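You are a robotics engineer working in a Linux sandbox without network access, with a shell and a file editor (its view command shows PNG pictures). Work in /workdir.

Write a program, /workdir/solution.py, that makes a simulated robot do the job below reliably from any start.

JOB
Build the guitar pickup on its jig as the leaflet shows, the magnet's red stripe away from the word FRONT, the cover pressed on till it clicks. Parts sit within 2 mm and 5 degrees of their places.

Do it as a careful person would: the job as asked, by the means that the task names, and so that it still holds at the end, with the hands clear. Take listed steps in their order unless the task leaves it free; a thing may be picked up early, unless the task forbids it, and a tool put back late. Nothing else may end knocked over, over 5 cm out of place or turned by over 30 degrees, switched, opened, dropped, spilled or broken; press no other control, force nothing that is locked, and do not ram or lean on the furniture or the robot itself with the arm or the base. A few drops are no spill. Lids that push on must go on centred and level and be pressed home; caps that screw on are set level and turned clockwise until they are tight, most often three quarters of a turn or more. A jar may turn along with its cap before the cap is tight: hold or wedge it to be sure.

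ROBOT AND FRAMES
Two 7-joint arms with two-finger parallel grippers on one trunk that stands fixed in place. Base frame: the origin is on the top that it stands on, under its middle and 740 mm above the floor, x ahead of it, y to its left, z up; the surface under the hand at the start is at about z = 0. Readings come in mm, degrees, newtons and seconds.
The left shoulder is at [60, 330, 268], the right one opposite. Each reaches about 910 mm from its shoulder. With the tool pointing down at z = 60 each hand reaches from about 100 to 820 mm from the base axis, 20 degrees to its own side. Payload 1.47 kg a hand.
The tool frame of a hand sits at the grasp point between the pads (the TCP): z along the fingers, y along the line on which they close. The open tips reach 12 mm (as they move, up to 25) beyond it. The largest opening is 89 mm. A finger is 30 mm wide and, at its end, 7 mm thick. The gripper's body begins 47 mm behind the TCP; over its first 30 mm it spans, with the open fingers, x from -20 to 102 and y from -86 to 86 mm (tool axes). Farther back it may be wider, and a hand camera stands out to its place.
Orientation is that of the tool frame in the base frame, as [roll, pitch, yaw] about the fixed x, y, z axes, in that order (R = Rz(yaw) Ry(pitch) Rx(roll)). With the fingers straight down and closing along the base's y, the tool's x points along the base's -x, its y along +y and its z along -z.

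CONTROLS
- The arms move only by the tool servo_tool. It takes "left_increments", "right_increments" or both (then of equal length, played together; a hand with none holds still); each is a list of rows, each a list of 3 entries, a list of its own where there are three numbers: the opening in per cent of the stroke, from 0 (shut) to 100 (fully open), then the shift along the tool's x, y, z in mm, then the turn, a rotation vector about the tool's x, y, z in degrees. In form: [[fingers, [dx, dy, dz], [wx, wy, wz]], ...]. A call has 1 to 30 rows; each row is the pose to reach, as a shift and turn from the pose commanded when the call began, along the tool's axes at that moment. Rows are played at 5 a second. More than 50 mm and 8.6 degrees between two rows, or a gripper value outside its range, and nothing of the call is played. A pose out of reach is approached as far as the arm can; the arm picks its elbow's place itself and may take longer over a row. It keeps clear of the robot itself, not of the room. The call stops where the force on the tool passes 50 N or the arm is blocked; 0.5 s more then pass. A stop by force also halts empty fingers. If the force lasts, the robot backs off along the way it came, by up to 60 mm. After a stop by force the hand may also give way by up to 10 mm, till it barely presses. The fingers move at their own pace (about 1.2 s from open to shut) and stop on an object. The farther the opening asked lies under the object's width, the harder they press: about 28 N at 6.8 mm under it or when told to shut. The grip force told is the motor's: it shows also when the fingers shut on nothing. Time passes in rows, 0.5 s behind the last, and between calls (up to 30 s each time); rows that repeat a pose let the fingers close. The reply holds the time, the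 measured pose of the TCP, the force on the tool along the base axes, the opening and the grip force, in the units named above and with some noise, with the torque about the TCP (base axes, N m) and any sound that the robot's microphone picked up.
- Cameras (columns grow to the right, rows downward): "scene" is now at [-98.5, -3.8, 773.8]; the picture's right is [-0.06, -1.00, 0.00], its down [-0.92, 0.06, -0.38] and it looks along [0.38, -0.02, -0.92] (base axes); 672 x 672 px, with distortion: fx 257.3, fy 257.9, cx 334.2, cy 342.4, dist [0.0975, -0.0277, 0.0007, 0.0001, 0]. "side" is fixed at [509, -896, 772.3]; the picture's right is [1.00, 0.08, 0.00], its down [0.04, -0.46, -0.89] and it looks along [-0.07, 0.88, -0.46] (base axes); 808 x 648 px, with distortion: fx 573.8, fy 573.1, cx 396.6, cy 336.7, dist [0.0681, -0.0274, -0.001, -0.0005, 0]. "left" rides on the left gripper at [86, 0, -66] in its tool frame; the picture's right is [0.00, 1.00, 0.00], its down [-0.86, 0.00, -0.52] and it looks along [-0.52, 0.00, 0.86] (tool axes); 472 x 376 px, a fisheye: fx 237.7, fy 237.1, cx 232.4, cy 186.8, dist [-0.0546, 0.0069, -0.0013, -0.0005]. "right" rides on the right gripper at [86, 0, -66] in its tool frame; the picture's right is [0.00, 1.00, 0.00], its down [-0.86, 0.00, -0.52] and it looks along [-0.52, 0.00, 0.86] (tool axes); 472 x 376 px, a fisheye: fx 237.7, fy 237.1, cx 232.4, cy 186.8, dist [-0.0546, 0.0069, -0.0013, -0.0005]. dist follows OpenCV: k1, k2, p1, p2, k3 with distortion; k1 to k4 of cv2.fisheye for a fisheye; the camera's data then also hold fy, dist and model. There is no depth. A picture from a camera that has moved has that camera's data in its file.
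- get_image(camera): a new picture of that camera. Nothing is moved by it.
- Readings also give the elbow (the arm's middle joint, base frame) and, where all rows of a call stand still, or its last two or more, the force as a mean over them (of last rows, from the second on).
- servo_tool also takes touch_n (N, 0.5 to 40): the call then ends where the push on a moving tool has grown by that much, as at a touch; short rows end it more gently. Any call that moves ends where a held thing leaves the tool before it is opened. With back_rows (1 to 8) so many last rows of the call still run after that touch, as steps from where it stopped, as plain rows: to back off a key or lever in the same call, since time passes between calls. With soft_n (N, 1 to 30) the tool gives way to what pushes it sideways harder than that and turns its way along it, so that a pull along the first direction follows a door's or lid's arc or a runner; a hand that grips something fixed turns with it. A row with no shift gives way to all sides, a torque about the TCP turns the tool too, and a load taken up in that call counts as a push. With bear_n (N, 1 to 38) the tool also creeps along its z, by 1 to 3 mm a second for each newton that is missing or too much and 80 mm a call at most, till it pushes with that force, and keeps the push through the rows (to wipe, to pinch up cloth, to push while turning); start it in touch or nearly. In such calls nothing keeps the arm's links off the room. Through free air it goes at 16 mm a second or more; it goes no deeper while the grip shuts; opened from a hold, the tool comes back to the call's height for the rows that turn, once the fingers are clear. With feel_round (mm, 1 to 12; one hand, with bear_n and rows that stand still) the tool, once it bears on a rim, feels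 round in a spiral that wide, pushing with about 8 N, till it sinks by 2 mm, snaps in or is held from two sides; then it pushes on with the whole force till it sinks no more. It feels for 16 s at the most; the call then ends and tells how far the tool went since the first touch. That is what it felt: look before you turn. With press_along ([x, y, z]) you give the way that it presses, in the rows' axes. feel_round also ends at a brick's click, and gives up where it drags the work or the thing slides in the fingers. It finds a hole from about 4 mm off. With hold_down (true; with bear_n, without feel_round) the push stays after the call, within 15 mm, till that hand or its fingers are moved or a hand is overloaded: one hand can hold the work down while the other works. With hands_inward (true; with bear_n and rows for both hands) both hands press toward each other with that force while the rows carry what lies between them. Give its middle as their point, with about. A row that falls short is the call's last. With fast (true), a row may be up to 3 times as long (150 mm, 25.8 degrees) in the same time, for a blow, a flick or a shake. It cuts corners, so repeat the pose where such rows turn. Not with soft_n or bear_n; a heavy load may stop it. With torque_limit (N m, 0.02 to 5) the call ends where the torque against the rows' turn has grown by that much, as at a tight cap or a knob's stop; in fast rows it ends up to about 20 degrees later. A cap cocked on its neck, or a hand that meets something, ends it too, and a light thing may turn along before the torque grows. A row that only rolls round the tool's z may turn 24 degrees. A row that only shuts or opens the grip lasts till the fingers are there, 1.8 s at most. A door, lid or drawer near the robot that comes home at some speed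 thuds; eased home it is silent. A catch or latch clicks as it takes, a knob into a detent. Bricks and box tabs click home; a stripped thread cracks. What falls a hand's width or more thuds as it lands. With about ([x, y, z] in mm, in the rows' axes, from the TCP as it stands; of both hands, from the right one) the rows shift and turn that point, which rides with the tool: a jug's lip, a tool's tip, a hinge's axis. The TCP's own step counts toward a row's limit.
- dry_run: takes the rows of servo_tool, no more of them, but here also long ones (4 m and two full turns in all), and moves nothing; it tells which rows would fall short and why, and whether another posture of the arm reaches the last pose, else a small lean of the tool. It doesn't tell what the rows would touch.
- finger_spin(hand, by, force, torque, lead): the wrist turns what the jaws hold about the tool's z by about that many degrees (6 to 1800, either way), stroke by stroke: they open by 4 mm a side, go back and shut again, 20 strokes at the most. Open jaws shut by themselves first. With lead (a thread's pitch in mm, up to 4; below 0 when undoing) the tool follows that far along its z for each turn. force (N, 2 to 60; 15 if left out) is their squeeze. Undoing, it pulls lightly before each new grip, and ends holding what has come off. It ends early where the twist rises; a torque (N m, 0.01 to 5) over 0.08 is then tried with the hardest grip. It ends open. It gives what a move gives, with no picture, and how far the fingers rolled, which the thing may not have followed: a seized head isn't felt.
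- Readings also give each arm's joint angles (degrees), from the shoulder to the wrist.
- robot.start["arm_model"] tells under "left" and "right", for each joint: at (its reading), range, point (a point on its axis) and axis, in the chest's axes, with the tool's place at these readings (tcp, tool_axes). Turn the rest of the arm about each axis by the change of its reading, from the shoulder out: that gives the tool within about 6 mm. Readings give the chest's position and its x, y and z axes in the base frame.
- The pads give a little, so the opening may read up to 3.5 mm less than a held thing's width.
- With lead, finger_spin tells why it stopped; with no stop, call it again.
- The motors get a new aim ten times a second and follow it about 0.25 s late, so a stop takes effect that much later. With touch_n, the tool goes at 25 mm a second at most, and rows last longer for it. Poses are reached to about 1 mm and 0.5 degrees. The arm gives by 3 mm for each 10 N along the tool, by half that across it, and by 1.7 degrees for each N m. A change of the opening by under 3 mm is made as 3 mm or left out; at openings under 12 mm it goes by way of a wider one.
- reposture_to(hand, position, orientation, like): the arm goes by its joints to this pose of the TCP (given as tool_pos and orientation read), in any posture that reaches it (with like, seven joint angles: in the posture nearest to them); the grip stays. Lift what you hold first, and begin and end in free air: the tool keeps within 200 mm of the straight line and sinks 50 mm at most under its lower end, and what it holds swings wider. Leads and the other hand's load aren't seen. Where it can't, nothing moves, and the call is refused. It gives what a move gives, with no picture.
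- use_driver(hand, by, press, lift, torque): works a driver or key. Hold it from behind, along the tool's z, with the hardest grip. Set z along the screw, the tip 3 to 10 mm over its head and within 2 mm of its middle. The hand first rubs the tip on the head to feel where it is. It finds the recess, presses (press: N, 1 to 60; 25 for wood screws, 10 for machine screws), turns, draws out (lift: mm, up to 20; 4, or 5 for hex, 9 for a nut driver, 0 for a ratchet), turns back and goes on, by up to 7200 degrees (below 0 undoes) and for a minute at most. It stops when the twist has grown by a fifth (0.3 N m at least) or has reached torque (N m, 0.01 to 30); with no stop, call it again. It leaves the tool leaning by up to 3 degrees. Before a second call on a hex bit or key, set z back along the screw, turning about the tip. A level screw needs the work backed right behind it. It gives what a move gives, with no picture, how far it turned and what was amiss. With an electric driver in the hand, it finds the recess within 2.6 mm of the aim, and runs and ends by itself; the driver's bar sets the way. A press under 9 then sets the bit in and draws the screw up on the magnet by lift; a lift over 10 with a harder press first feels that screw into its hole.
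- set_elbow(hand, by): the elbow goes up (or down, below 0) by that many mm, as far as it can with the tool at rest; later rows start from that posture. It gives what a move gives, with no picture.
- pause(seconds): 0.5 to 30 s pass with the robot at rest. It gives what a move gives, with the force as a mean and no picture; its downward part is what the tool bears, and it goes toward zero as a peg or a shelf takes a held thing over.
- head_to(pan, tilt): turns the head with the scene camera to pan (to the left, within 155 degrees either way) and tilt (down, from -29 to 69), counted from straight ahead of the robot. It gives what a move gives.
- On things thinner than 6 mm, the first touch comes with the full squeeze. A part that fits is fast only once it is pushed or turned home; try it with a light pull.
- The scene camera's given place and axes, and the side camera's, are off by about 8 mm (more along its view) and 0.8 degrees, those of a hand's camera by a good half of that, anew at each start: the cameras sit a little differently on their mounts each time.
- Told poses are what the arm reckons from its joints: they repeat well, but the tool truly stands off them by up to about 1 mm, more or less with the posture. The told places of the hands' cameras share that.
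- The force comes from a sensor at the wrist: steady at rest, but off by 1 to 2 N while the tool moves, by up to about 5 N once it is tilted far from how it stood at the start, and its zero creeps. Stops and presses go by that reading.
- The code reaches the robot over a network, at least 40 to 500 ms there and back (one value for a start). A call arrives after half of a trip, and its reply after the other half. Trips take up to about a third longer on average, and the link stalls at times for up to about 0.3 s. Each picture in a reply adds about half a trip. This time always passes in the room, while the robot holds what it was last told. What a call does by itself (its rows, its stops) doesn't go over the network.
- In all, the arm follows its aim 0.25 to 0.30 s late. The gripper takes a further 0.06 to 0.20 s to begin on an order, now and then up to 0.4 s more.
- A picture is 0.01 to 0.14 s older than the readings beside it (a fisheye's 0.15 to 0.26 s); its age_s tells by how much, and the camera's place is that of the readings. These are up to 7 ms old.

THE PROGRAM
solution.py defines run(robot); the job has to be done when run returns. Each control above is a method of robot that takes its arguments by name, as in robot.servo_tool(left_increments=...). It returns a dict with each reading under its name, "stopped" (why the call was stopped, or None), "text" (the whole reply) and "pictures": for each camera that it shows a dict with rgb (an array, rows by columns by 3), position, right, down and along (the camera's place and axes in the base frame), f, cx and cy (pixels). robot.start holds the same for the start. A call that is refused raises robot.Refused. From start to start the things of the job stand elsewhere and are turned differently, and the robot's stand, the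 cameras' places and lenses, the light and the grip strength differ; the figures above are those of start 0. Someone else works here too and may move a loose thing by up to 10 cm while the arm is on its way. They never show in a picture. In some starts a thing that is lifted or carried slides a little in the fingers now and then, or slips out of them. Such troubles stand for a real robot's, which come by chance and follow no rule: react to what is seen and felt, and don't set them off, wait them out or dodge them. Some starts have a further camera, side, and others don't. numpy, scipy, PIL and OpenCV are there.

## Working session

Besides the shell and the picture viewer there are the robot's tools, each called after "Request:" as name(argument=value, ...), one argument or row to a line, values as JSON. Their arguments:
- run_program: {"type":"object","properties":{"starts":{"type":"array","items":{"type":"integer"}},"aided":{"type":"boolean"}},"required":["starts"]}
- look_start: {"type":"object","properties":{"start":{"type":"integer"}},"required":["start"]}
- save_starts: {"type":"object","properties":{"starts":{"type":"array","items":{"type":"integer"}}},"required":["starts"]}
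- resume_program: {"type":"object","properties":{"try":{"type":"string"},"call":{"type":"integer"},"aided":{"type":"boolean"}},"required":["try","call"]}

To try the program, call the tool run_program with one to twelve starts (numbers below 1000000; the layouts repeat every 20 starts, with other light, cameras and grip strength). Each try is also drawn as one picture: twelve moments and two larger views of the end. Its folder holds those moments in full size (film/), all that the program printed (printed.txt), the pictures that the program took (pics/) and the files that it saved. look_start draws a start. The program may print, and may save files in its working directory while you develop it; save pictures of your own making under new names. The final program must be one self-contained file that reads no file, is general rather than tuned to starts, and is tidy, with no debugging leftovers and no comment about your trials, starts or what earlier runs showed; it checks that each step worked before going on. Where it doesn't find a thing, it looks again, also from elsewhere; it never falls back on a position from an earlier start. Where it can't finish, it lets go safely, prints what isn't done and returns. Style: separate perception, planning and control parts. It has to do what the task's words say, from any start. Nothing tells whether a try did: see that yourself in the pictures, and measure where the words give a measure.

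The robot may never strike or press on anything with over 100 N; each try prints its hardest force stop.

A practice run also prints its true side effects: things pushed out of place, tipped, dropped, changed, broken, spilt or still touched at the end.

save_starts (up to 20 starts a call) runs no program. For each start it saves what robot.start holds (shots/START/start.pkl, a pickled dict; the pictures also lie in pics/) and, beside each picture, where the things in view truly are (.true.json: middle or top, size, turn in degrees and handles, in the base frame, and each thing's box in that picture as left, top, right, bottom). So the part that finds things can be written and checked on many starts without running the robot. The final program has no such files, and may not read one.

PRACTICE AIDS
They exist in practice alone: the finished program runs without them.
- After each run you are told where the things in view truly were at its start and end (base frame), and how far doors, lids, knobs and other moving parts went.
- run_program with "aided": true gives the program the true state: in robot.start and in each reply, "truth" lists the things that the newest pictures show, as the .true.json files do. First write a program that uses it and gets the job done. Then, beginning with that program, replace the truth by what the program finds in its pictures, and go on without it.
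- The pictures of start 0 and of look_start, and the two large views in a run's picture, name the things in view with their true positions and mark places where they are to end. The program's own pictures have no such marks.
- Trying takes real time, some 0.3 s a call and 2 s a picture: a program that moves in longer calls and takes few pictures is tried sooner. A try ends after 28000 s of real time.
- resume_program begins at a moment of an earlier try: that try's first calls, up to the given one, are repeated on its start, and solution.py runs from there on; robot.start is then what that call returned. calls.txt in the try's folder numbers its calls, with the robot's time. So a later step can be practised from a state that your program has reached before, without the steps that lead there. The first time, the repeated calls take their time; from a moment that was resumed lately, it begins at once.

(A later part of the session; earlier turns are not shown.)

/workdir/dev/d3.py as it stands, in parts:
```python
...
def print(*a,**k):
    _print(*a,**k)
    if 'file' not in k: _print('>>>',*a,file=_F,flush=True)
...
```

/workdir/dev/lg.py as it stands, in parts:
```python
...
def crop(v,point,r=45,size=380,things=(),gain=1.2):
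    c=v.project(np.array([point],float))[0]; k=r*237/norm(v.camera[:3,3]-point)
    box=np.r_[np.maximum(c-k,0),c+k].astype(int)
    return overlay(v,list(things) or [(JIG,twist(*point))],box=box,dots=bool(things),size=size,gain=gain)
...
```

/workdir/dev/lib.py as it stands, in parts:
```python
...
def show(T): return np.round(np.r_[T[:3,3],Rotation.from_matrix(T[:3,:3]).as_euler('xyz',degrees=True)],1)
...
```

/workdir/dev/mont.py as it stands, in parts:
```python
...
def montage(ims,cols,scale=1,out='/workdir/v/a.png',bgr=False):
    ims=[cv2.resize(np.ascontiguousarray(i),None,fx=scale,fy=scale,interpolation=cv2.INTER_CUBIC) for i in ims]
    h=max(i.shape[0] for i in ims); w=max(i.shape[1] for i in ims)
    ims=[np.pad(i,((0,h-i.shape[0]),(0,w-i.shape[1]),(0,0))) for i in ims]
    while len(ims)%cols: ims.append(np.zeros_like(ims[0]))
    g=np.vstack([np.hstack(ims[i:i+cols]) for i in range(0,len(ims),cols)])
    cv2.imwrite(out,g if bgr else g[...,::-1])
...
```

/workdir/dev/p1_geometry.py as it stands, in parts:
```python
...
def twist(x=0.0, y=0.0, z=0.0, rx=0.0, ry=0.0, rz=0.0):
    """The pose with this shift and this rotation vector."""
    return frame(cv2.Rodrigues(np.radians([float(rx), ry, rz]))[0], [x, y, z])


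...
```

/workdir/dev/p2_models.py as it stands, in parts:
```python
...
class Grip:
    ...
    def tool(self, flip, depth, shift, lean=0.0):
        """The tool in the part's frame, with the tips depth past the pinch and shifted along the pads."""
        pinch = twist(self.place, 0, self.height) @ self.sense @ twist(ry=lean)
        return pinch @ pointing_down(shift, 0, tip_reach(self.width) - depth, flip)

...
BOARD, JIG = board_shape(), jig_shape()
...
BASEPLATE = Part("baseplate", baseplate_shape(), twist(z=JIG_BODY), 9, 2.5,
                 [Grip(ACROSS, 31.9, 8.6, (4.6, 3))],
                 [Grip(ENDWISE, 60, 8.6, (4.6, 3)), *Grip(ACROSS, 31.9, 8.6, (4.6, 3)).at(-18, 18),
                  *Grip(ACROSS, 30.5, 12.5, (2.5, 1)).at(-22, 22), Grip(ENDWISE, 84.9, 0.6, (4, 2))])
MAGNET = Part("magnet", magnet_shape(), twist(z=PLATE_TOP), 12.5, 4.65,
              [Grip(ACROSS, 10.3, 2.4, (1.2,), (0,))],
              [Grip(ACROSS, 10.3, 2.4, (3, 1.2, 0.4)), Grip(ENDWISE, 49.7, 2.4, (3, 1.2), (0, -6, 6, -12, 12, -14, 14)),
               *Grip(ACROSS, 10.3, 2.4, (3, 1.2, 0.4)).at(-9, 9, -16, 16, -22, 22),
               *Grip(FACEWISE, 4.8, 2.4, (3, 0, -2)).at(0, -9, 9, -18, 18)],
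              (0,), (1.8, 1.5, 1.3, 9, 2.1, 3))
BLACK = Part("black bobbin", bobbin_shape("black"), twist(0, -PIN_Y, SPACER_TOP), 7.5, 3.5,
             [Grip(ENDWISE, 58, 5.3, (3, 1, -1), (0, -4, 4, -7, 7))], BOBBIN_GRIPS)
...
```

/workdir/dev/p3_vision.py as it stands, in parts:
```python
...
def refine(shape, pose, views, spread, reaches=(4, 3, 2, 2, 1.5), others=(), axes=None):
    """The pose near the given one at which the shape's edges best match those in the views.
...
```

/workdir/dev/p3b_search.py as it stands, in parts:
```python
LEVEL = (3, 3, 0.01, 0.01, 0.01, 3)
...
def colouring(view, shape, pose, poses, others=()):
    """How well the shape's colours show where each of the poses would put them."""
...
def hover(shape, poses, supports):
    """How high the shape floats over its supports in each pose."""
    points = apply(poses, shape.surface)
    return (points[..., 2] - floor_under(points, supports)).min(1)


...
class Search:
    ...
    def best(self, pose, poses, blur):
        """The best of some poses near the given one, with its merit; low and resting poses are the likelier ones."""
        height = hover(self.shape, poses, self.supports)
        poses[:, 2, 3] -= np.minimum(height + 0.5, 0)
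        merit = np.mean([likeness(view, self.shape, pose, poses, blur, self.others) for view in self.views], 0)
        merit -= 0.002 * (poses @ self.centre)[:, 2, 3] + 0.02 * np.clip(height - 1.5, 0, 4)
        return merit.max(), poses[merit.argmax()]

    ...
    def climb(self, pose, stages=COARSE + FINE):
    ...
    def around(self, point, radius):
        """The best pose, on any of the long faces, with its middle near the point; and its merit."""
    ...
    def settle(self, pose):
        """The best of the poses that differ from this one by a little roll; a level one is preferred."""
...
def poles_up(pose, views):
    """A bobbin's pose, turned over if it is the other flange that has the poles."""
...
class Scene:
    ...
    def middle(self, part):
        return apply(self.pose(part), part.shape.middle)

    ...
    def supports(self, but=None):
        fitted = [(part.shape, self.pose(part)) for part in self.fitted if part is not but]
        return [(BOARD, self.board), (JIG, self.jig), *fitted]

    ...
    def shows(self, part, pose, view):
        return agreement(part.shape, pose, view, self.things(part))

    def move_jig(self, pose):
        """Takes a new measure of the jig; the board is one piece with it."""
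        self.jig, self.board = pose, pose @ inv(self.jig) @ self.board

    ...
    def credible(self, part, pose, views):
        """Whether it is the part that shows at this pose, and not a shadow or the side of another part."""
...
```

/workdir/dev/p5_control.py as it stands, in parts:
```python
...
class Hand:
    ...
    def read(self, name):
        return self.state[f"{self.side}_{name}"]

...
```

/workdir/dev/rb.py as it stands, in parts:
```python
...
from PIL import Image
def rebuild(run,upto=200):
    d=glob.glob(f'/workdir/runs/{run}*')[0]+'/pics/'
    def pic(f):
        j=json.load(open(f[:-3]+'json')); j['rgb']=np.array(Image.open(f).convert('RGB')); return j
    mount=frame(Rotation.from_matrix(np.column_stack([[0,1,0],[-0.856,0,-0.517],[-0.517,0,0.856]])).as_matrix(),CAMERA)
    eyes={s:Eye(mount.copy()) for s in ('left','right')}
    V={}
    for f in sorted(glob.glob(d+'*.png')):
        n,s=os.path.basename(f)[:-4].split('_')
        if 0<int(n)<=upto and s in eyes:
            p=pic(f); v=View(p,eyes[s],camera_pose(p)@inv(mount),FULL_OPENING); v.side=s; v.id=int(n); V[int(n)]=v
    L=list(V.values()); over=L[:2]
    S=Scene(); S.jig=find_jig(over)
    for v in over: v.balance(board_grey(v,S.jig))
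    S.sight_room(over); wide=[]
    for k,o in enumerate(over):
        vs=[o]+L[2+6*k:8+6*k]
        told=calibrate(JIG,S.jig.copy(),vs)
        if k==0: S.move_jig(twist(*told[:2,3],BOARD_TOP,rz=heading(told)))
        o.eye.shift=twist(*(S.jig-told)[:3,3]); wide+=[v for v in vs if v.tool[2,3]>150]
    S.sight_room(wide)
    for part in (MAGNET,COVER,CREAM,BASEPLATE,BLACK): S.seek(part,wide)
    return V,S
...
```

View /workdir/v/a.png

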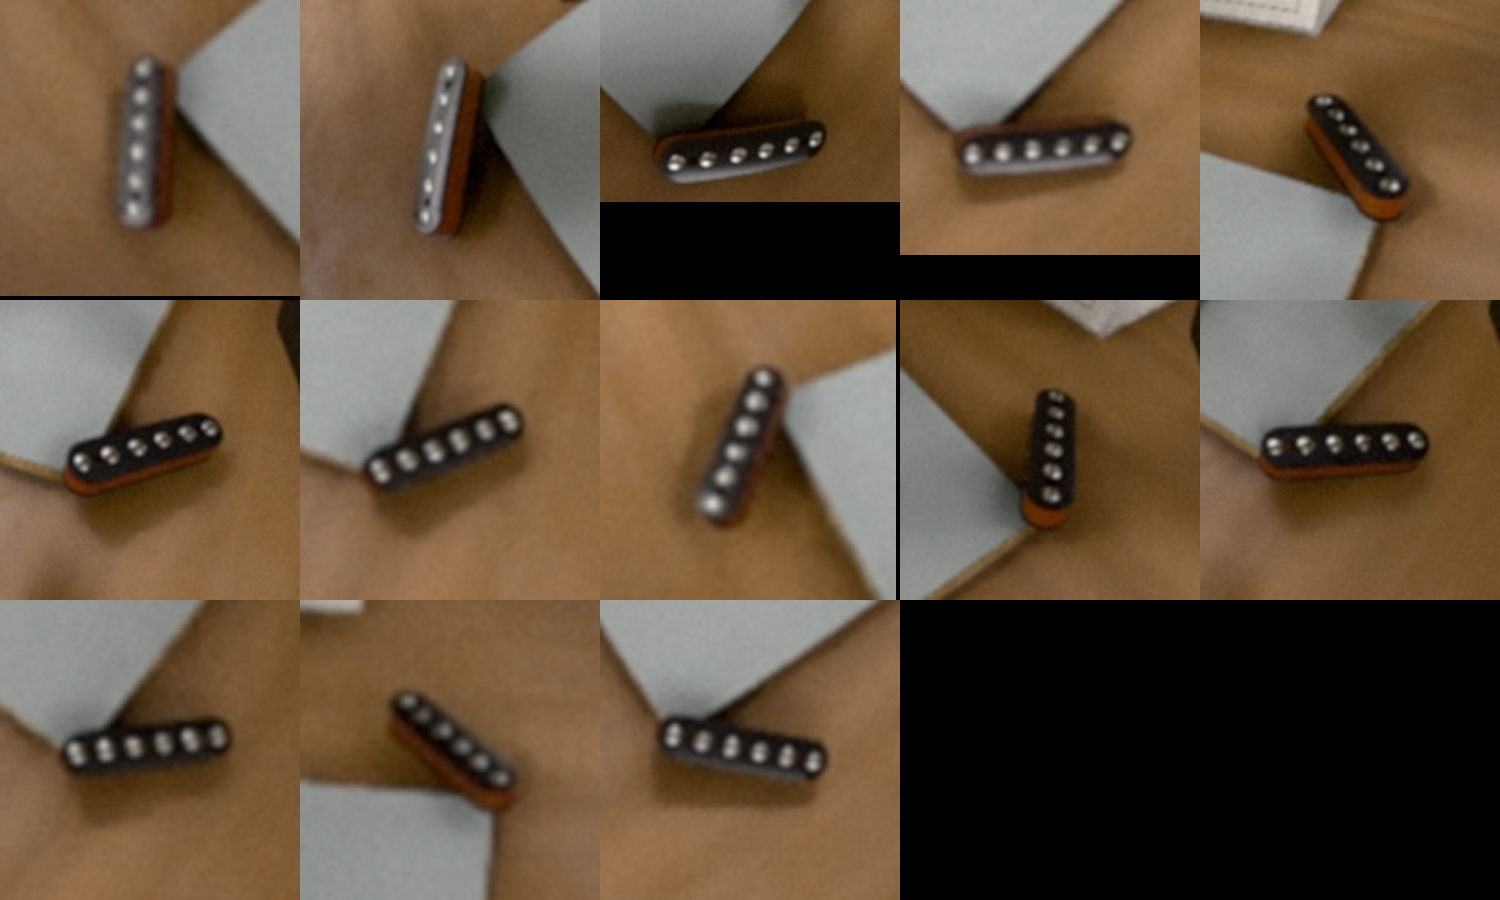

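```bash
cd /workdir/dev; export OMP_NUM_THREADS=1 OPENBLAS_NUM_THREADS=1
cat > u5.py <<'E'
exec(open('/workdir/dev/rb.py').read())
V,S=rebuild('041_start117',420)
print(show(S.jig),show(S.board))
p=BLACK; ims=[]; start=S.loose[p]
for k in (BASEPLATE,MAGNET): S.loose.pop(k)
for ids in ((292,295),(313,316)):
    vs=[V[i] for i in ids]; S.loose[p]=start
    search=S.search(p,vs)
    a,c=search.around(S.middle(p),12),search.climb(S.loose[p])
    print('around',a[0],show(a[1]),'climb',c[0],show(c[1]))
    pose=poles_up(max(a,c,key=first)[1],vs); merit,pose=search.settle(pose)
    print(merit,show(pose),[S.shows(p,pose,v) for v in vs],S.credible(p,pose,vs),hover(p.shape,pose[None],S.supports(p)))
    ims+=[crop(v,np.array([421.,-154,11]),r=45,size=370,things=[(p.shape,pose),(BOARD,S.board)]) for v in vs]
    t=twist(421,-154,11,rz=45)@twist(ry=11)@twist(*-p.shape.middle)
    t=max((refine(p.shape,twist(421,-154,11,rz=45)@twist(rx=rx,ry=ry)@twist(*-p.shape.middle),vs,[3,3,3,10,10,5],(5,4,3,2,2,1.5)) for rx in (-15,0,15) for ry in (-11,11)),key=lambda t:sum(S.shows(p,t,v) for v in vs))
    print('true',show(t),search.best(t,t[None].copy(),0)[0],[S.shows(p,t,v) for v in vs],hover(p.shape,t[None],S.supports(p)),[colouring(v,p.shape,t,t[None]) for v in vs])
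    ims+=[crop(v,np.array([421.,-154,11]),r=45,size=370,things=[(p.shape,t),(BOARD,S.board)]) for v in vs]
montage(ims,4)
E
python u5.py
```

```text
[294.   39.3   9.    0.    0.  -90.7] [293.8  39.5   0.   -0.    0.  -90.3]
around 0.6624235998925748 [ 419.5 -155.3    4.9   -9.3   -9.7 -134.3] climb 0.6528495219602849 [ 419.3 -155.2    5.   -10.7   -9.8 -134.6]
0.6628824436244283 [ 419.5 -155.3    4.9   -9.3   -9.7 -134.3] [0.9260355029585798, 0.8610271903323263] [ True] [-0.46]
true [ 419.5 -155.3    4.9    9.4    9.7   45.7] 0.6590328001663032 [0.9289940828402367, 0.8549848942598187] [-0.48] [array([0.59]), array([0.63])]
around 0.49801382889198453 [ 419.7 -155.2    5.2    8.4    9.4   45.6] climb 0.36815733322092975 [ 417.8 -153.8    6.8  -24.5  -10.1 -134.7]
0.5011519936672235 [ 419.7 -155.3    5.2    8.2    9.4   45.6] [0.7781456953642384, 0.9015384615384615] [ True] [0.13]
true [ 419.7 -155.3    5.2    8.2    9.4   45.6] 0.49928364933369745 [0.7814569536423841, 0.9015384615384615] [0.1] [array([0.23]), array([0.53])]
```

View /workdir/v/a.png

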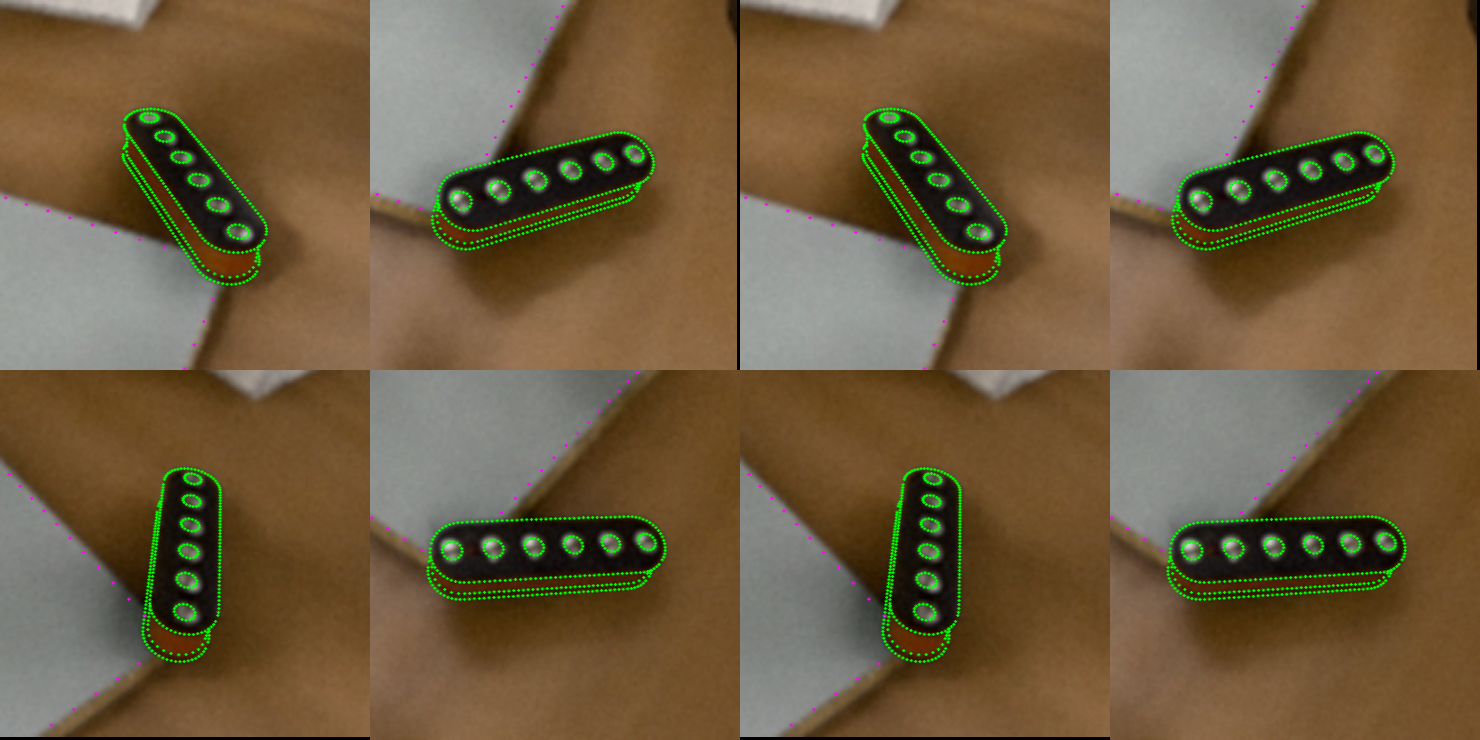

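```bash
cd /workdir/dev; export OMP_NUM_THREADS=1 OPENBLAS_NUM_THREADS=1
cat > u5.py <<'E'
exec(open('/workdir/dev/rb.py').read())
V,S=rebuild('041_start117',420)
print(show(S.jig),show(S.board))
p=BLACK; ims=[]; start=S.loose[p]
for k in (BASEPLATE,MAGNET): S.loose.pop(k)
for k,v in V.items():
    if 100<k<275 and norm(v.tool[:2,3]-S.jig[:2,3])<40: print(k,v.side,show(refine(JIG,S.jig,[v],LEVEL,(4,3,2,1.5))))
J=S.jig.copy()
for yaw in (0,0.3,0.7,1.0):
  S.move_jig(J@twist(rz=yaw)); print('board',show(S.board))
  for ids in ((292,295),(313,316)):
    vs=[V[i] for i in ids]; S.loose[p]=start
    search=S.search(p,vs)
    a,c=search.around(S.middle(p),12),search.climb(S.loose[p])
    pose=poles_up(max(a,c,key=first)[1],vs); merit,pose=search.settle(pose)
    print('  ',round(merit,2),show(pose),[round(S.shows(p,pose,v),2) for v in vs],S.credible(p,pose,vs),hover(p.shape,pose[None],S.supports(p)))
E
python u5.py
```

```text
[294.   39.3   9.    0.    0.  -90.7] [293.8  39.5   0.   -0.    0.  -90.3]
186 right [294.6  39.5   9.   -0.   -0.  -90.6]
204 right [294.1  39.3   9.   -0.   -0.  -90.7]
207 right [294.2  38.8   9.   -0.    0.  -90.7]
235 left [294.7  39.4   9.   -0.    0.  -89.7]
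252 left [294.5  39.5   9.   -0.    0.  -89.9]
255 left [294.2  39.5   9.    0.   -0.  -89.8]
board [293.8  39.5   0.   -0.    0.  -90.3]
   0.66 [ 419.5 -155.3    4.9   -9.3   -9.7 -134.3] [0.93, 0.86] [ True] [-0.46]
   0.5 [ 419.7 -155.3    5.2    8.2    9.4   45.6] [0.78, 0.9] [ True] [0.13]
board [293.8  39.5   0.   -0.    0.  -90. ]
   0.66 [ 419.5 -155.3    4.9   -9.4   -9.7 -134.3] [0.92, 0.86] [ True] [-0.46]
   0.5 [ 419.7 -155.2    5.1   -8.7   -9.4 -134.4] [0.78, 0.88] [ True] [-0.02]
board [293.8  39.5   0.   -0.    0.  -89.6]
   0.66 [ 419.4 -155.3    4.9   -9.6   -9.7 -134.3] [0.92, 0.86] [ True] [-0.48]
   0.5 [ 419.7 -155.3    5.2   -8.4   -9.4 -134.4] [0.78, 0.9] [ True] [0.08]
board [293.8  39.5   0.   -0.    0.  -89.3]
   0.66 [ 419.5 -155.3    5.    -9.3   -9.7 -134.3] [0.93, 0.86] [ True] [-0.5]
   0.5 [ 419.7 -155.3    5.2    8.     9.4   45.6] [0.78, 0.9] [ True] [0.09]
```

```bash
cd /workdir/dev; export OMP_NUM_THREADS=1 OPENBLAS_NUM_THREADS=1
sed -i 's/^def rebuild(run,upto=200):/def rebuild(run,upto=200,zs=(9,9)):/; s/told=calibrate(JIG,S.jig.copy(),vs)/told=calibrate(JIG,twist(z=zs[k]-9)@S.jig,vs)/' rb.py
cat > u6.py <<'E'
exec(open('/workdir/dev/rb.py').read())
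for zs in ((8,8),(8.5,8.5),(8,9),(7.5,8)):
    V,S=rebuild('041_start117',420,zs)
    print(zs,{p.name:show(v) for p,v in S.loose.items()})
for k,v in V.items():
    if k>75: print(k,v.side,show(v.told)[[0,1,2,5]],end=' | ')
E
python u6.py
```

```text
(8, 8) {'magnet': array([339.2, 178.6,  17.8,  14.7,   0.5,  89.5]), 'cover': array([ 290.9, -100. ,    9.6,   -0.3,   -1. ,   89.6]), 'cream bobbin': array([ 198.7,   71.8,   20.6,  170.2,    1.6, -170.1]), 'baseplate': array([269.3, 138.7,   9.8,  -0.6,  -1. , 179.1]), 'black bobbin': array([ 410.1, -149.1,    8.5,  -47.6,    9.4, -116. ])}
(8.5, 8.5) {'magnet': array([339.1, 178.6,  17.8,  15.1,   0.5,  89.5]), 'cover': array([291. , -99.9,   9.7,  -0.5,  -1. ,  89.7]), 'cream bobbin': array([ 412.6, -151.3,    5.9,   48.8,   -2. ,   55.6]), 'baseplate': array([269.2, 138.7,   9.8,  -0.6,  -1. , 179.1]), 'black bobbin': array([ 284.5, -103.6,   21.3,  123.4,   -1.8,  -90.3])}
(8, 9) {'magnet': array([339.1, 178.6,  17.8,  15.1,   0.5,  89.5]), 'cover': array([ 290.9, -100. ,    9.6,   -0.3,   -1. ,   89.6]), 'cream bobbin': array([ 411.4, -150.4,    6.6,   51.4,   -3.4,   56.8]), 'baseplate': array([269.2, 138.7,   9.8,  -0.5,  -1. , 179.1]), 'black bobbin': array([ 284.6, -103.5,   21.1, -121.7,    1.8,   89.5])}
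(7.5, 8) {'magnet': array([339.2, 178.6,  17.8,  14.9,   0.5,  89.5]), 'cover': array([290.9, -99.9,   9.7,  -0.3,  -1. ,  89.6]), 'cream bobbin': array([ 411. , -149.9,    7. ,   50.9,   -4.5,   57.9]), 'baseplate': array([269.2, 138.7,   9.8,  -0.5,  -1. , 179.1]), 'black bobbin': array([ 284.4, -104.4,   21.3,  123.1,   -2.1,  -90.3])}
80 left [ 294.1   39.8  182.8 -111. ] | 84 left [ 267.   128.3   73.7 -102.1] | 87 left [279.2 134.7  73.6 -27.3] | 93 left [269.6 131.   60.4 -90.6] | 100 left [269.  135.2  33.2 -91.1] | 117 right [245.7 176.7  77.4 173.8] | 121 right [255.2 185.5  77.5  98.5] | 124 right [256.3 175.8 197.3  99.1] | 128 right [321.8 150.2 196.9 -21.7] | 131 right [321.5 159.   74.3 -26.6] | 134 right [318.7 173.   74.8  47.8] | 140 right [312.1 165.8  58.3  20.7] | 146 right [312.9 164.9  34.7  20.4] | 165 right [266.8 174.8  72.8  -6.2] | 168 right [258.2 185.7  73.3  83.4] | 174 right [256.3 176.4  63.5  90.2] | 180 right [257.2 176.3  37.9  90.1] | 186 right [293.8  39.8  70.7  89.2] | 204 right [294.9  50.5  91.3  87.7] | 207 right [304.9  41.3  91.9  12.4] | 213 left [ 333.2  171.4   74.2 -133.3] | 217 left [347.3 171.   75.5 -43.4] | 222 left [339.7 179.8  56.1  90.4] | 229 left [339.6 179.4  43.1  89.8] | 235 left [294.3  39.4  81.3 -90.4] | 252 left [293.1  29.3  92.5 -95.5] | 255 left [305.3  36.5  93.3 -20.8] | 258 left [ 289.7 -105.4   73.7  -32.7] | 261 left [288.4 -92.5  72.7  42.3] | 265 left [280.5 -99.8 193.4  42.3] | 268 left [ 296.5 -168.8  192.8  -77.4] | 272 left [ 293.9 -110.9  183.1  -77.3] | 275 left [345.7 -61.5 182.9  43.5] | 279 left [321.6 -93.   72.5  45.6] | 282 left [ 322.7 -107.8   71.7  -44. ] | 285 left [ 314.8 -100.7  191.6  -44. ] | 288 left [ 247.5 -119.6  192.3 -164.5] | 292 left [ 400.8 -158.    70.7 -158.9] | 295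 left [ 413.  -164.5   70.3  -69.2] | 298 left [ 409.5 -154.8  190.8  -68.8] | 301 left [438.3 -90.5 189.8  65.7] | 305 left [ 295.4 -110.   184.1   43.4] | 309 left [ 294.1 -110.7  183.2 -136.8] | 313 left [ 404.5 -159.9   72.9 -128.8] | 316 left [ 417.6 -161.2   73.7  -53.8] | 319 left [ 410.5 -151.8  193.3  -53.9] | 322 left [ 340.7 -159.3  193.7 -174. ] | 326 left [ 293.7 -110.2  182.2 -166.7] | 330 left [ 294.8 -110.3  183.8   -1.9] | 334 left [415.   41.4 183.5  21. ] | 338 left [ 413.7   39.8  182.3 -144. ] | 342 left [ 293.8  189.8  183.3 -136.1] | 345 left [362.6 170.9 183.7 -15.4] | 349 left [203.8  40.  182.9 -48.5] | 352 left [227.  106.4 182.7  71.8] | 355 left [294.7  39.7 183.4  53.8] | 360 left [ 294.3   39.4  184.1 -126. ] | 363 left [ 293.7 -111.   182.7 -136.8] | 367 left [ 294.2 -109.7  183.2   28.4] | 371 left [296.3 -94.9  74.   27.8] | 374 left [ 290.7 -108.5   74.2  -62.1] | 377 left [286.6 -99.8 193.9 -62. ] | 380 left [323.7 -40.1 194.6  58.1] | 384 left [291.7 -93.6  74.2  42.6] | 387 left [ 290.2 -108.5   73.9  -47.6] | 390 left [ 284.2 -100.6  194.7  -47.5] | 393 left [ 214.6 -115.7  193.9 -167.2] | 397 left [ 294.5 -110.1  183.4 -151.6] | 400 left [ 353.5 -148.2  183.   -31.8] | 403 left [414.7  40.8 182.8  -9.3] | 406 left [ 369.9  -15.3  182.5 -129.1] | 410 left [ 294.5  189.7  183.5 -105.4] | 413 left [362.6 206.5 183.7  14.3] | 416 left [203.   40.4 183.3 -33.7] | 419 left [ 142.4    8.4  182.5 -153.3] | 
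```

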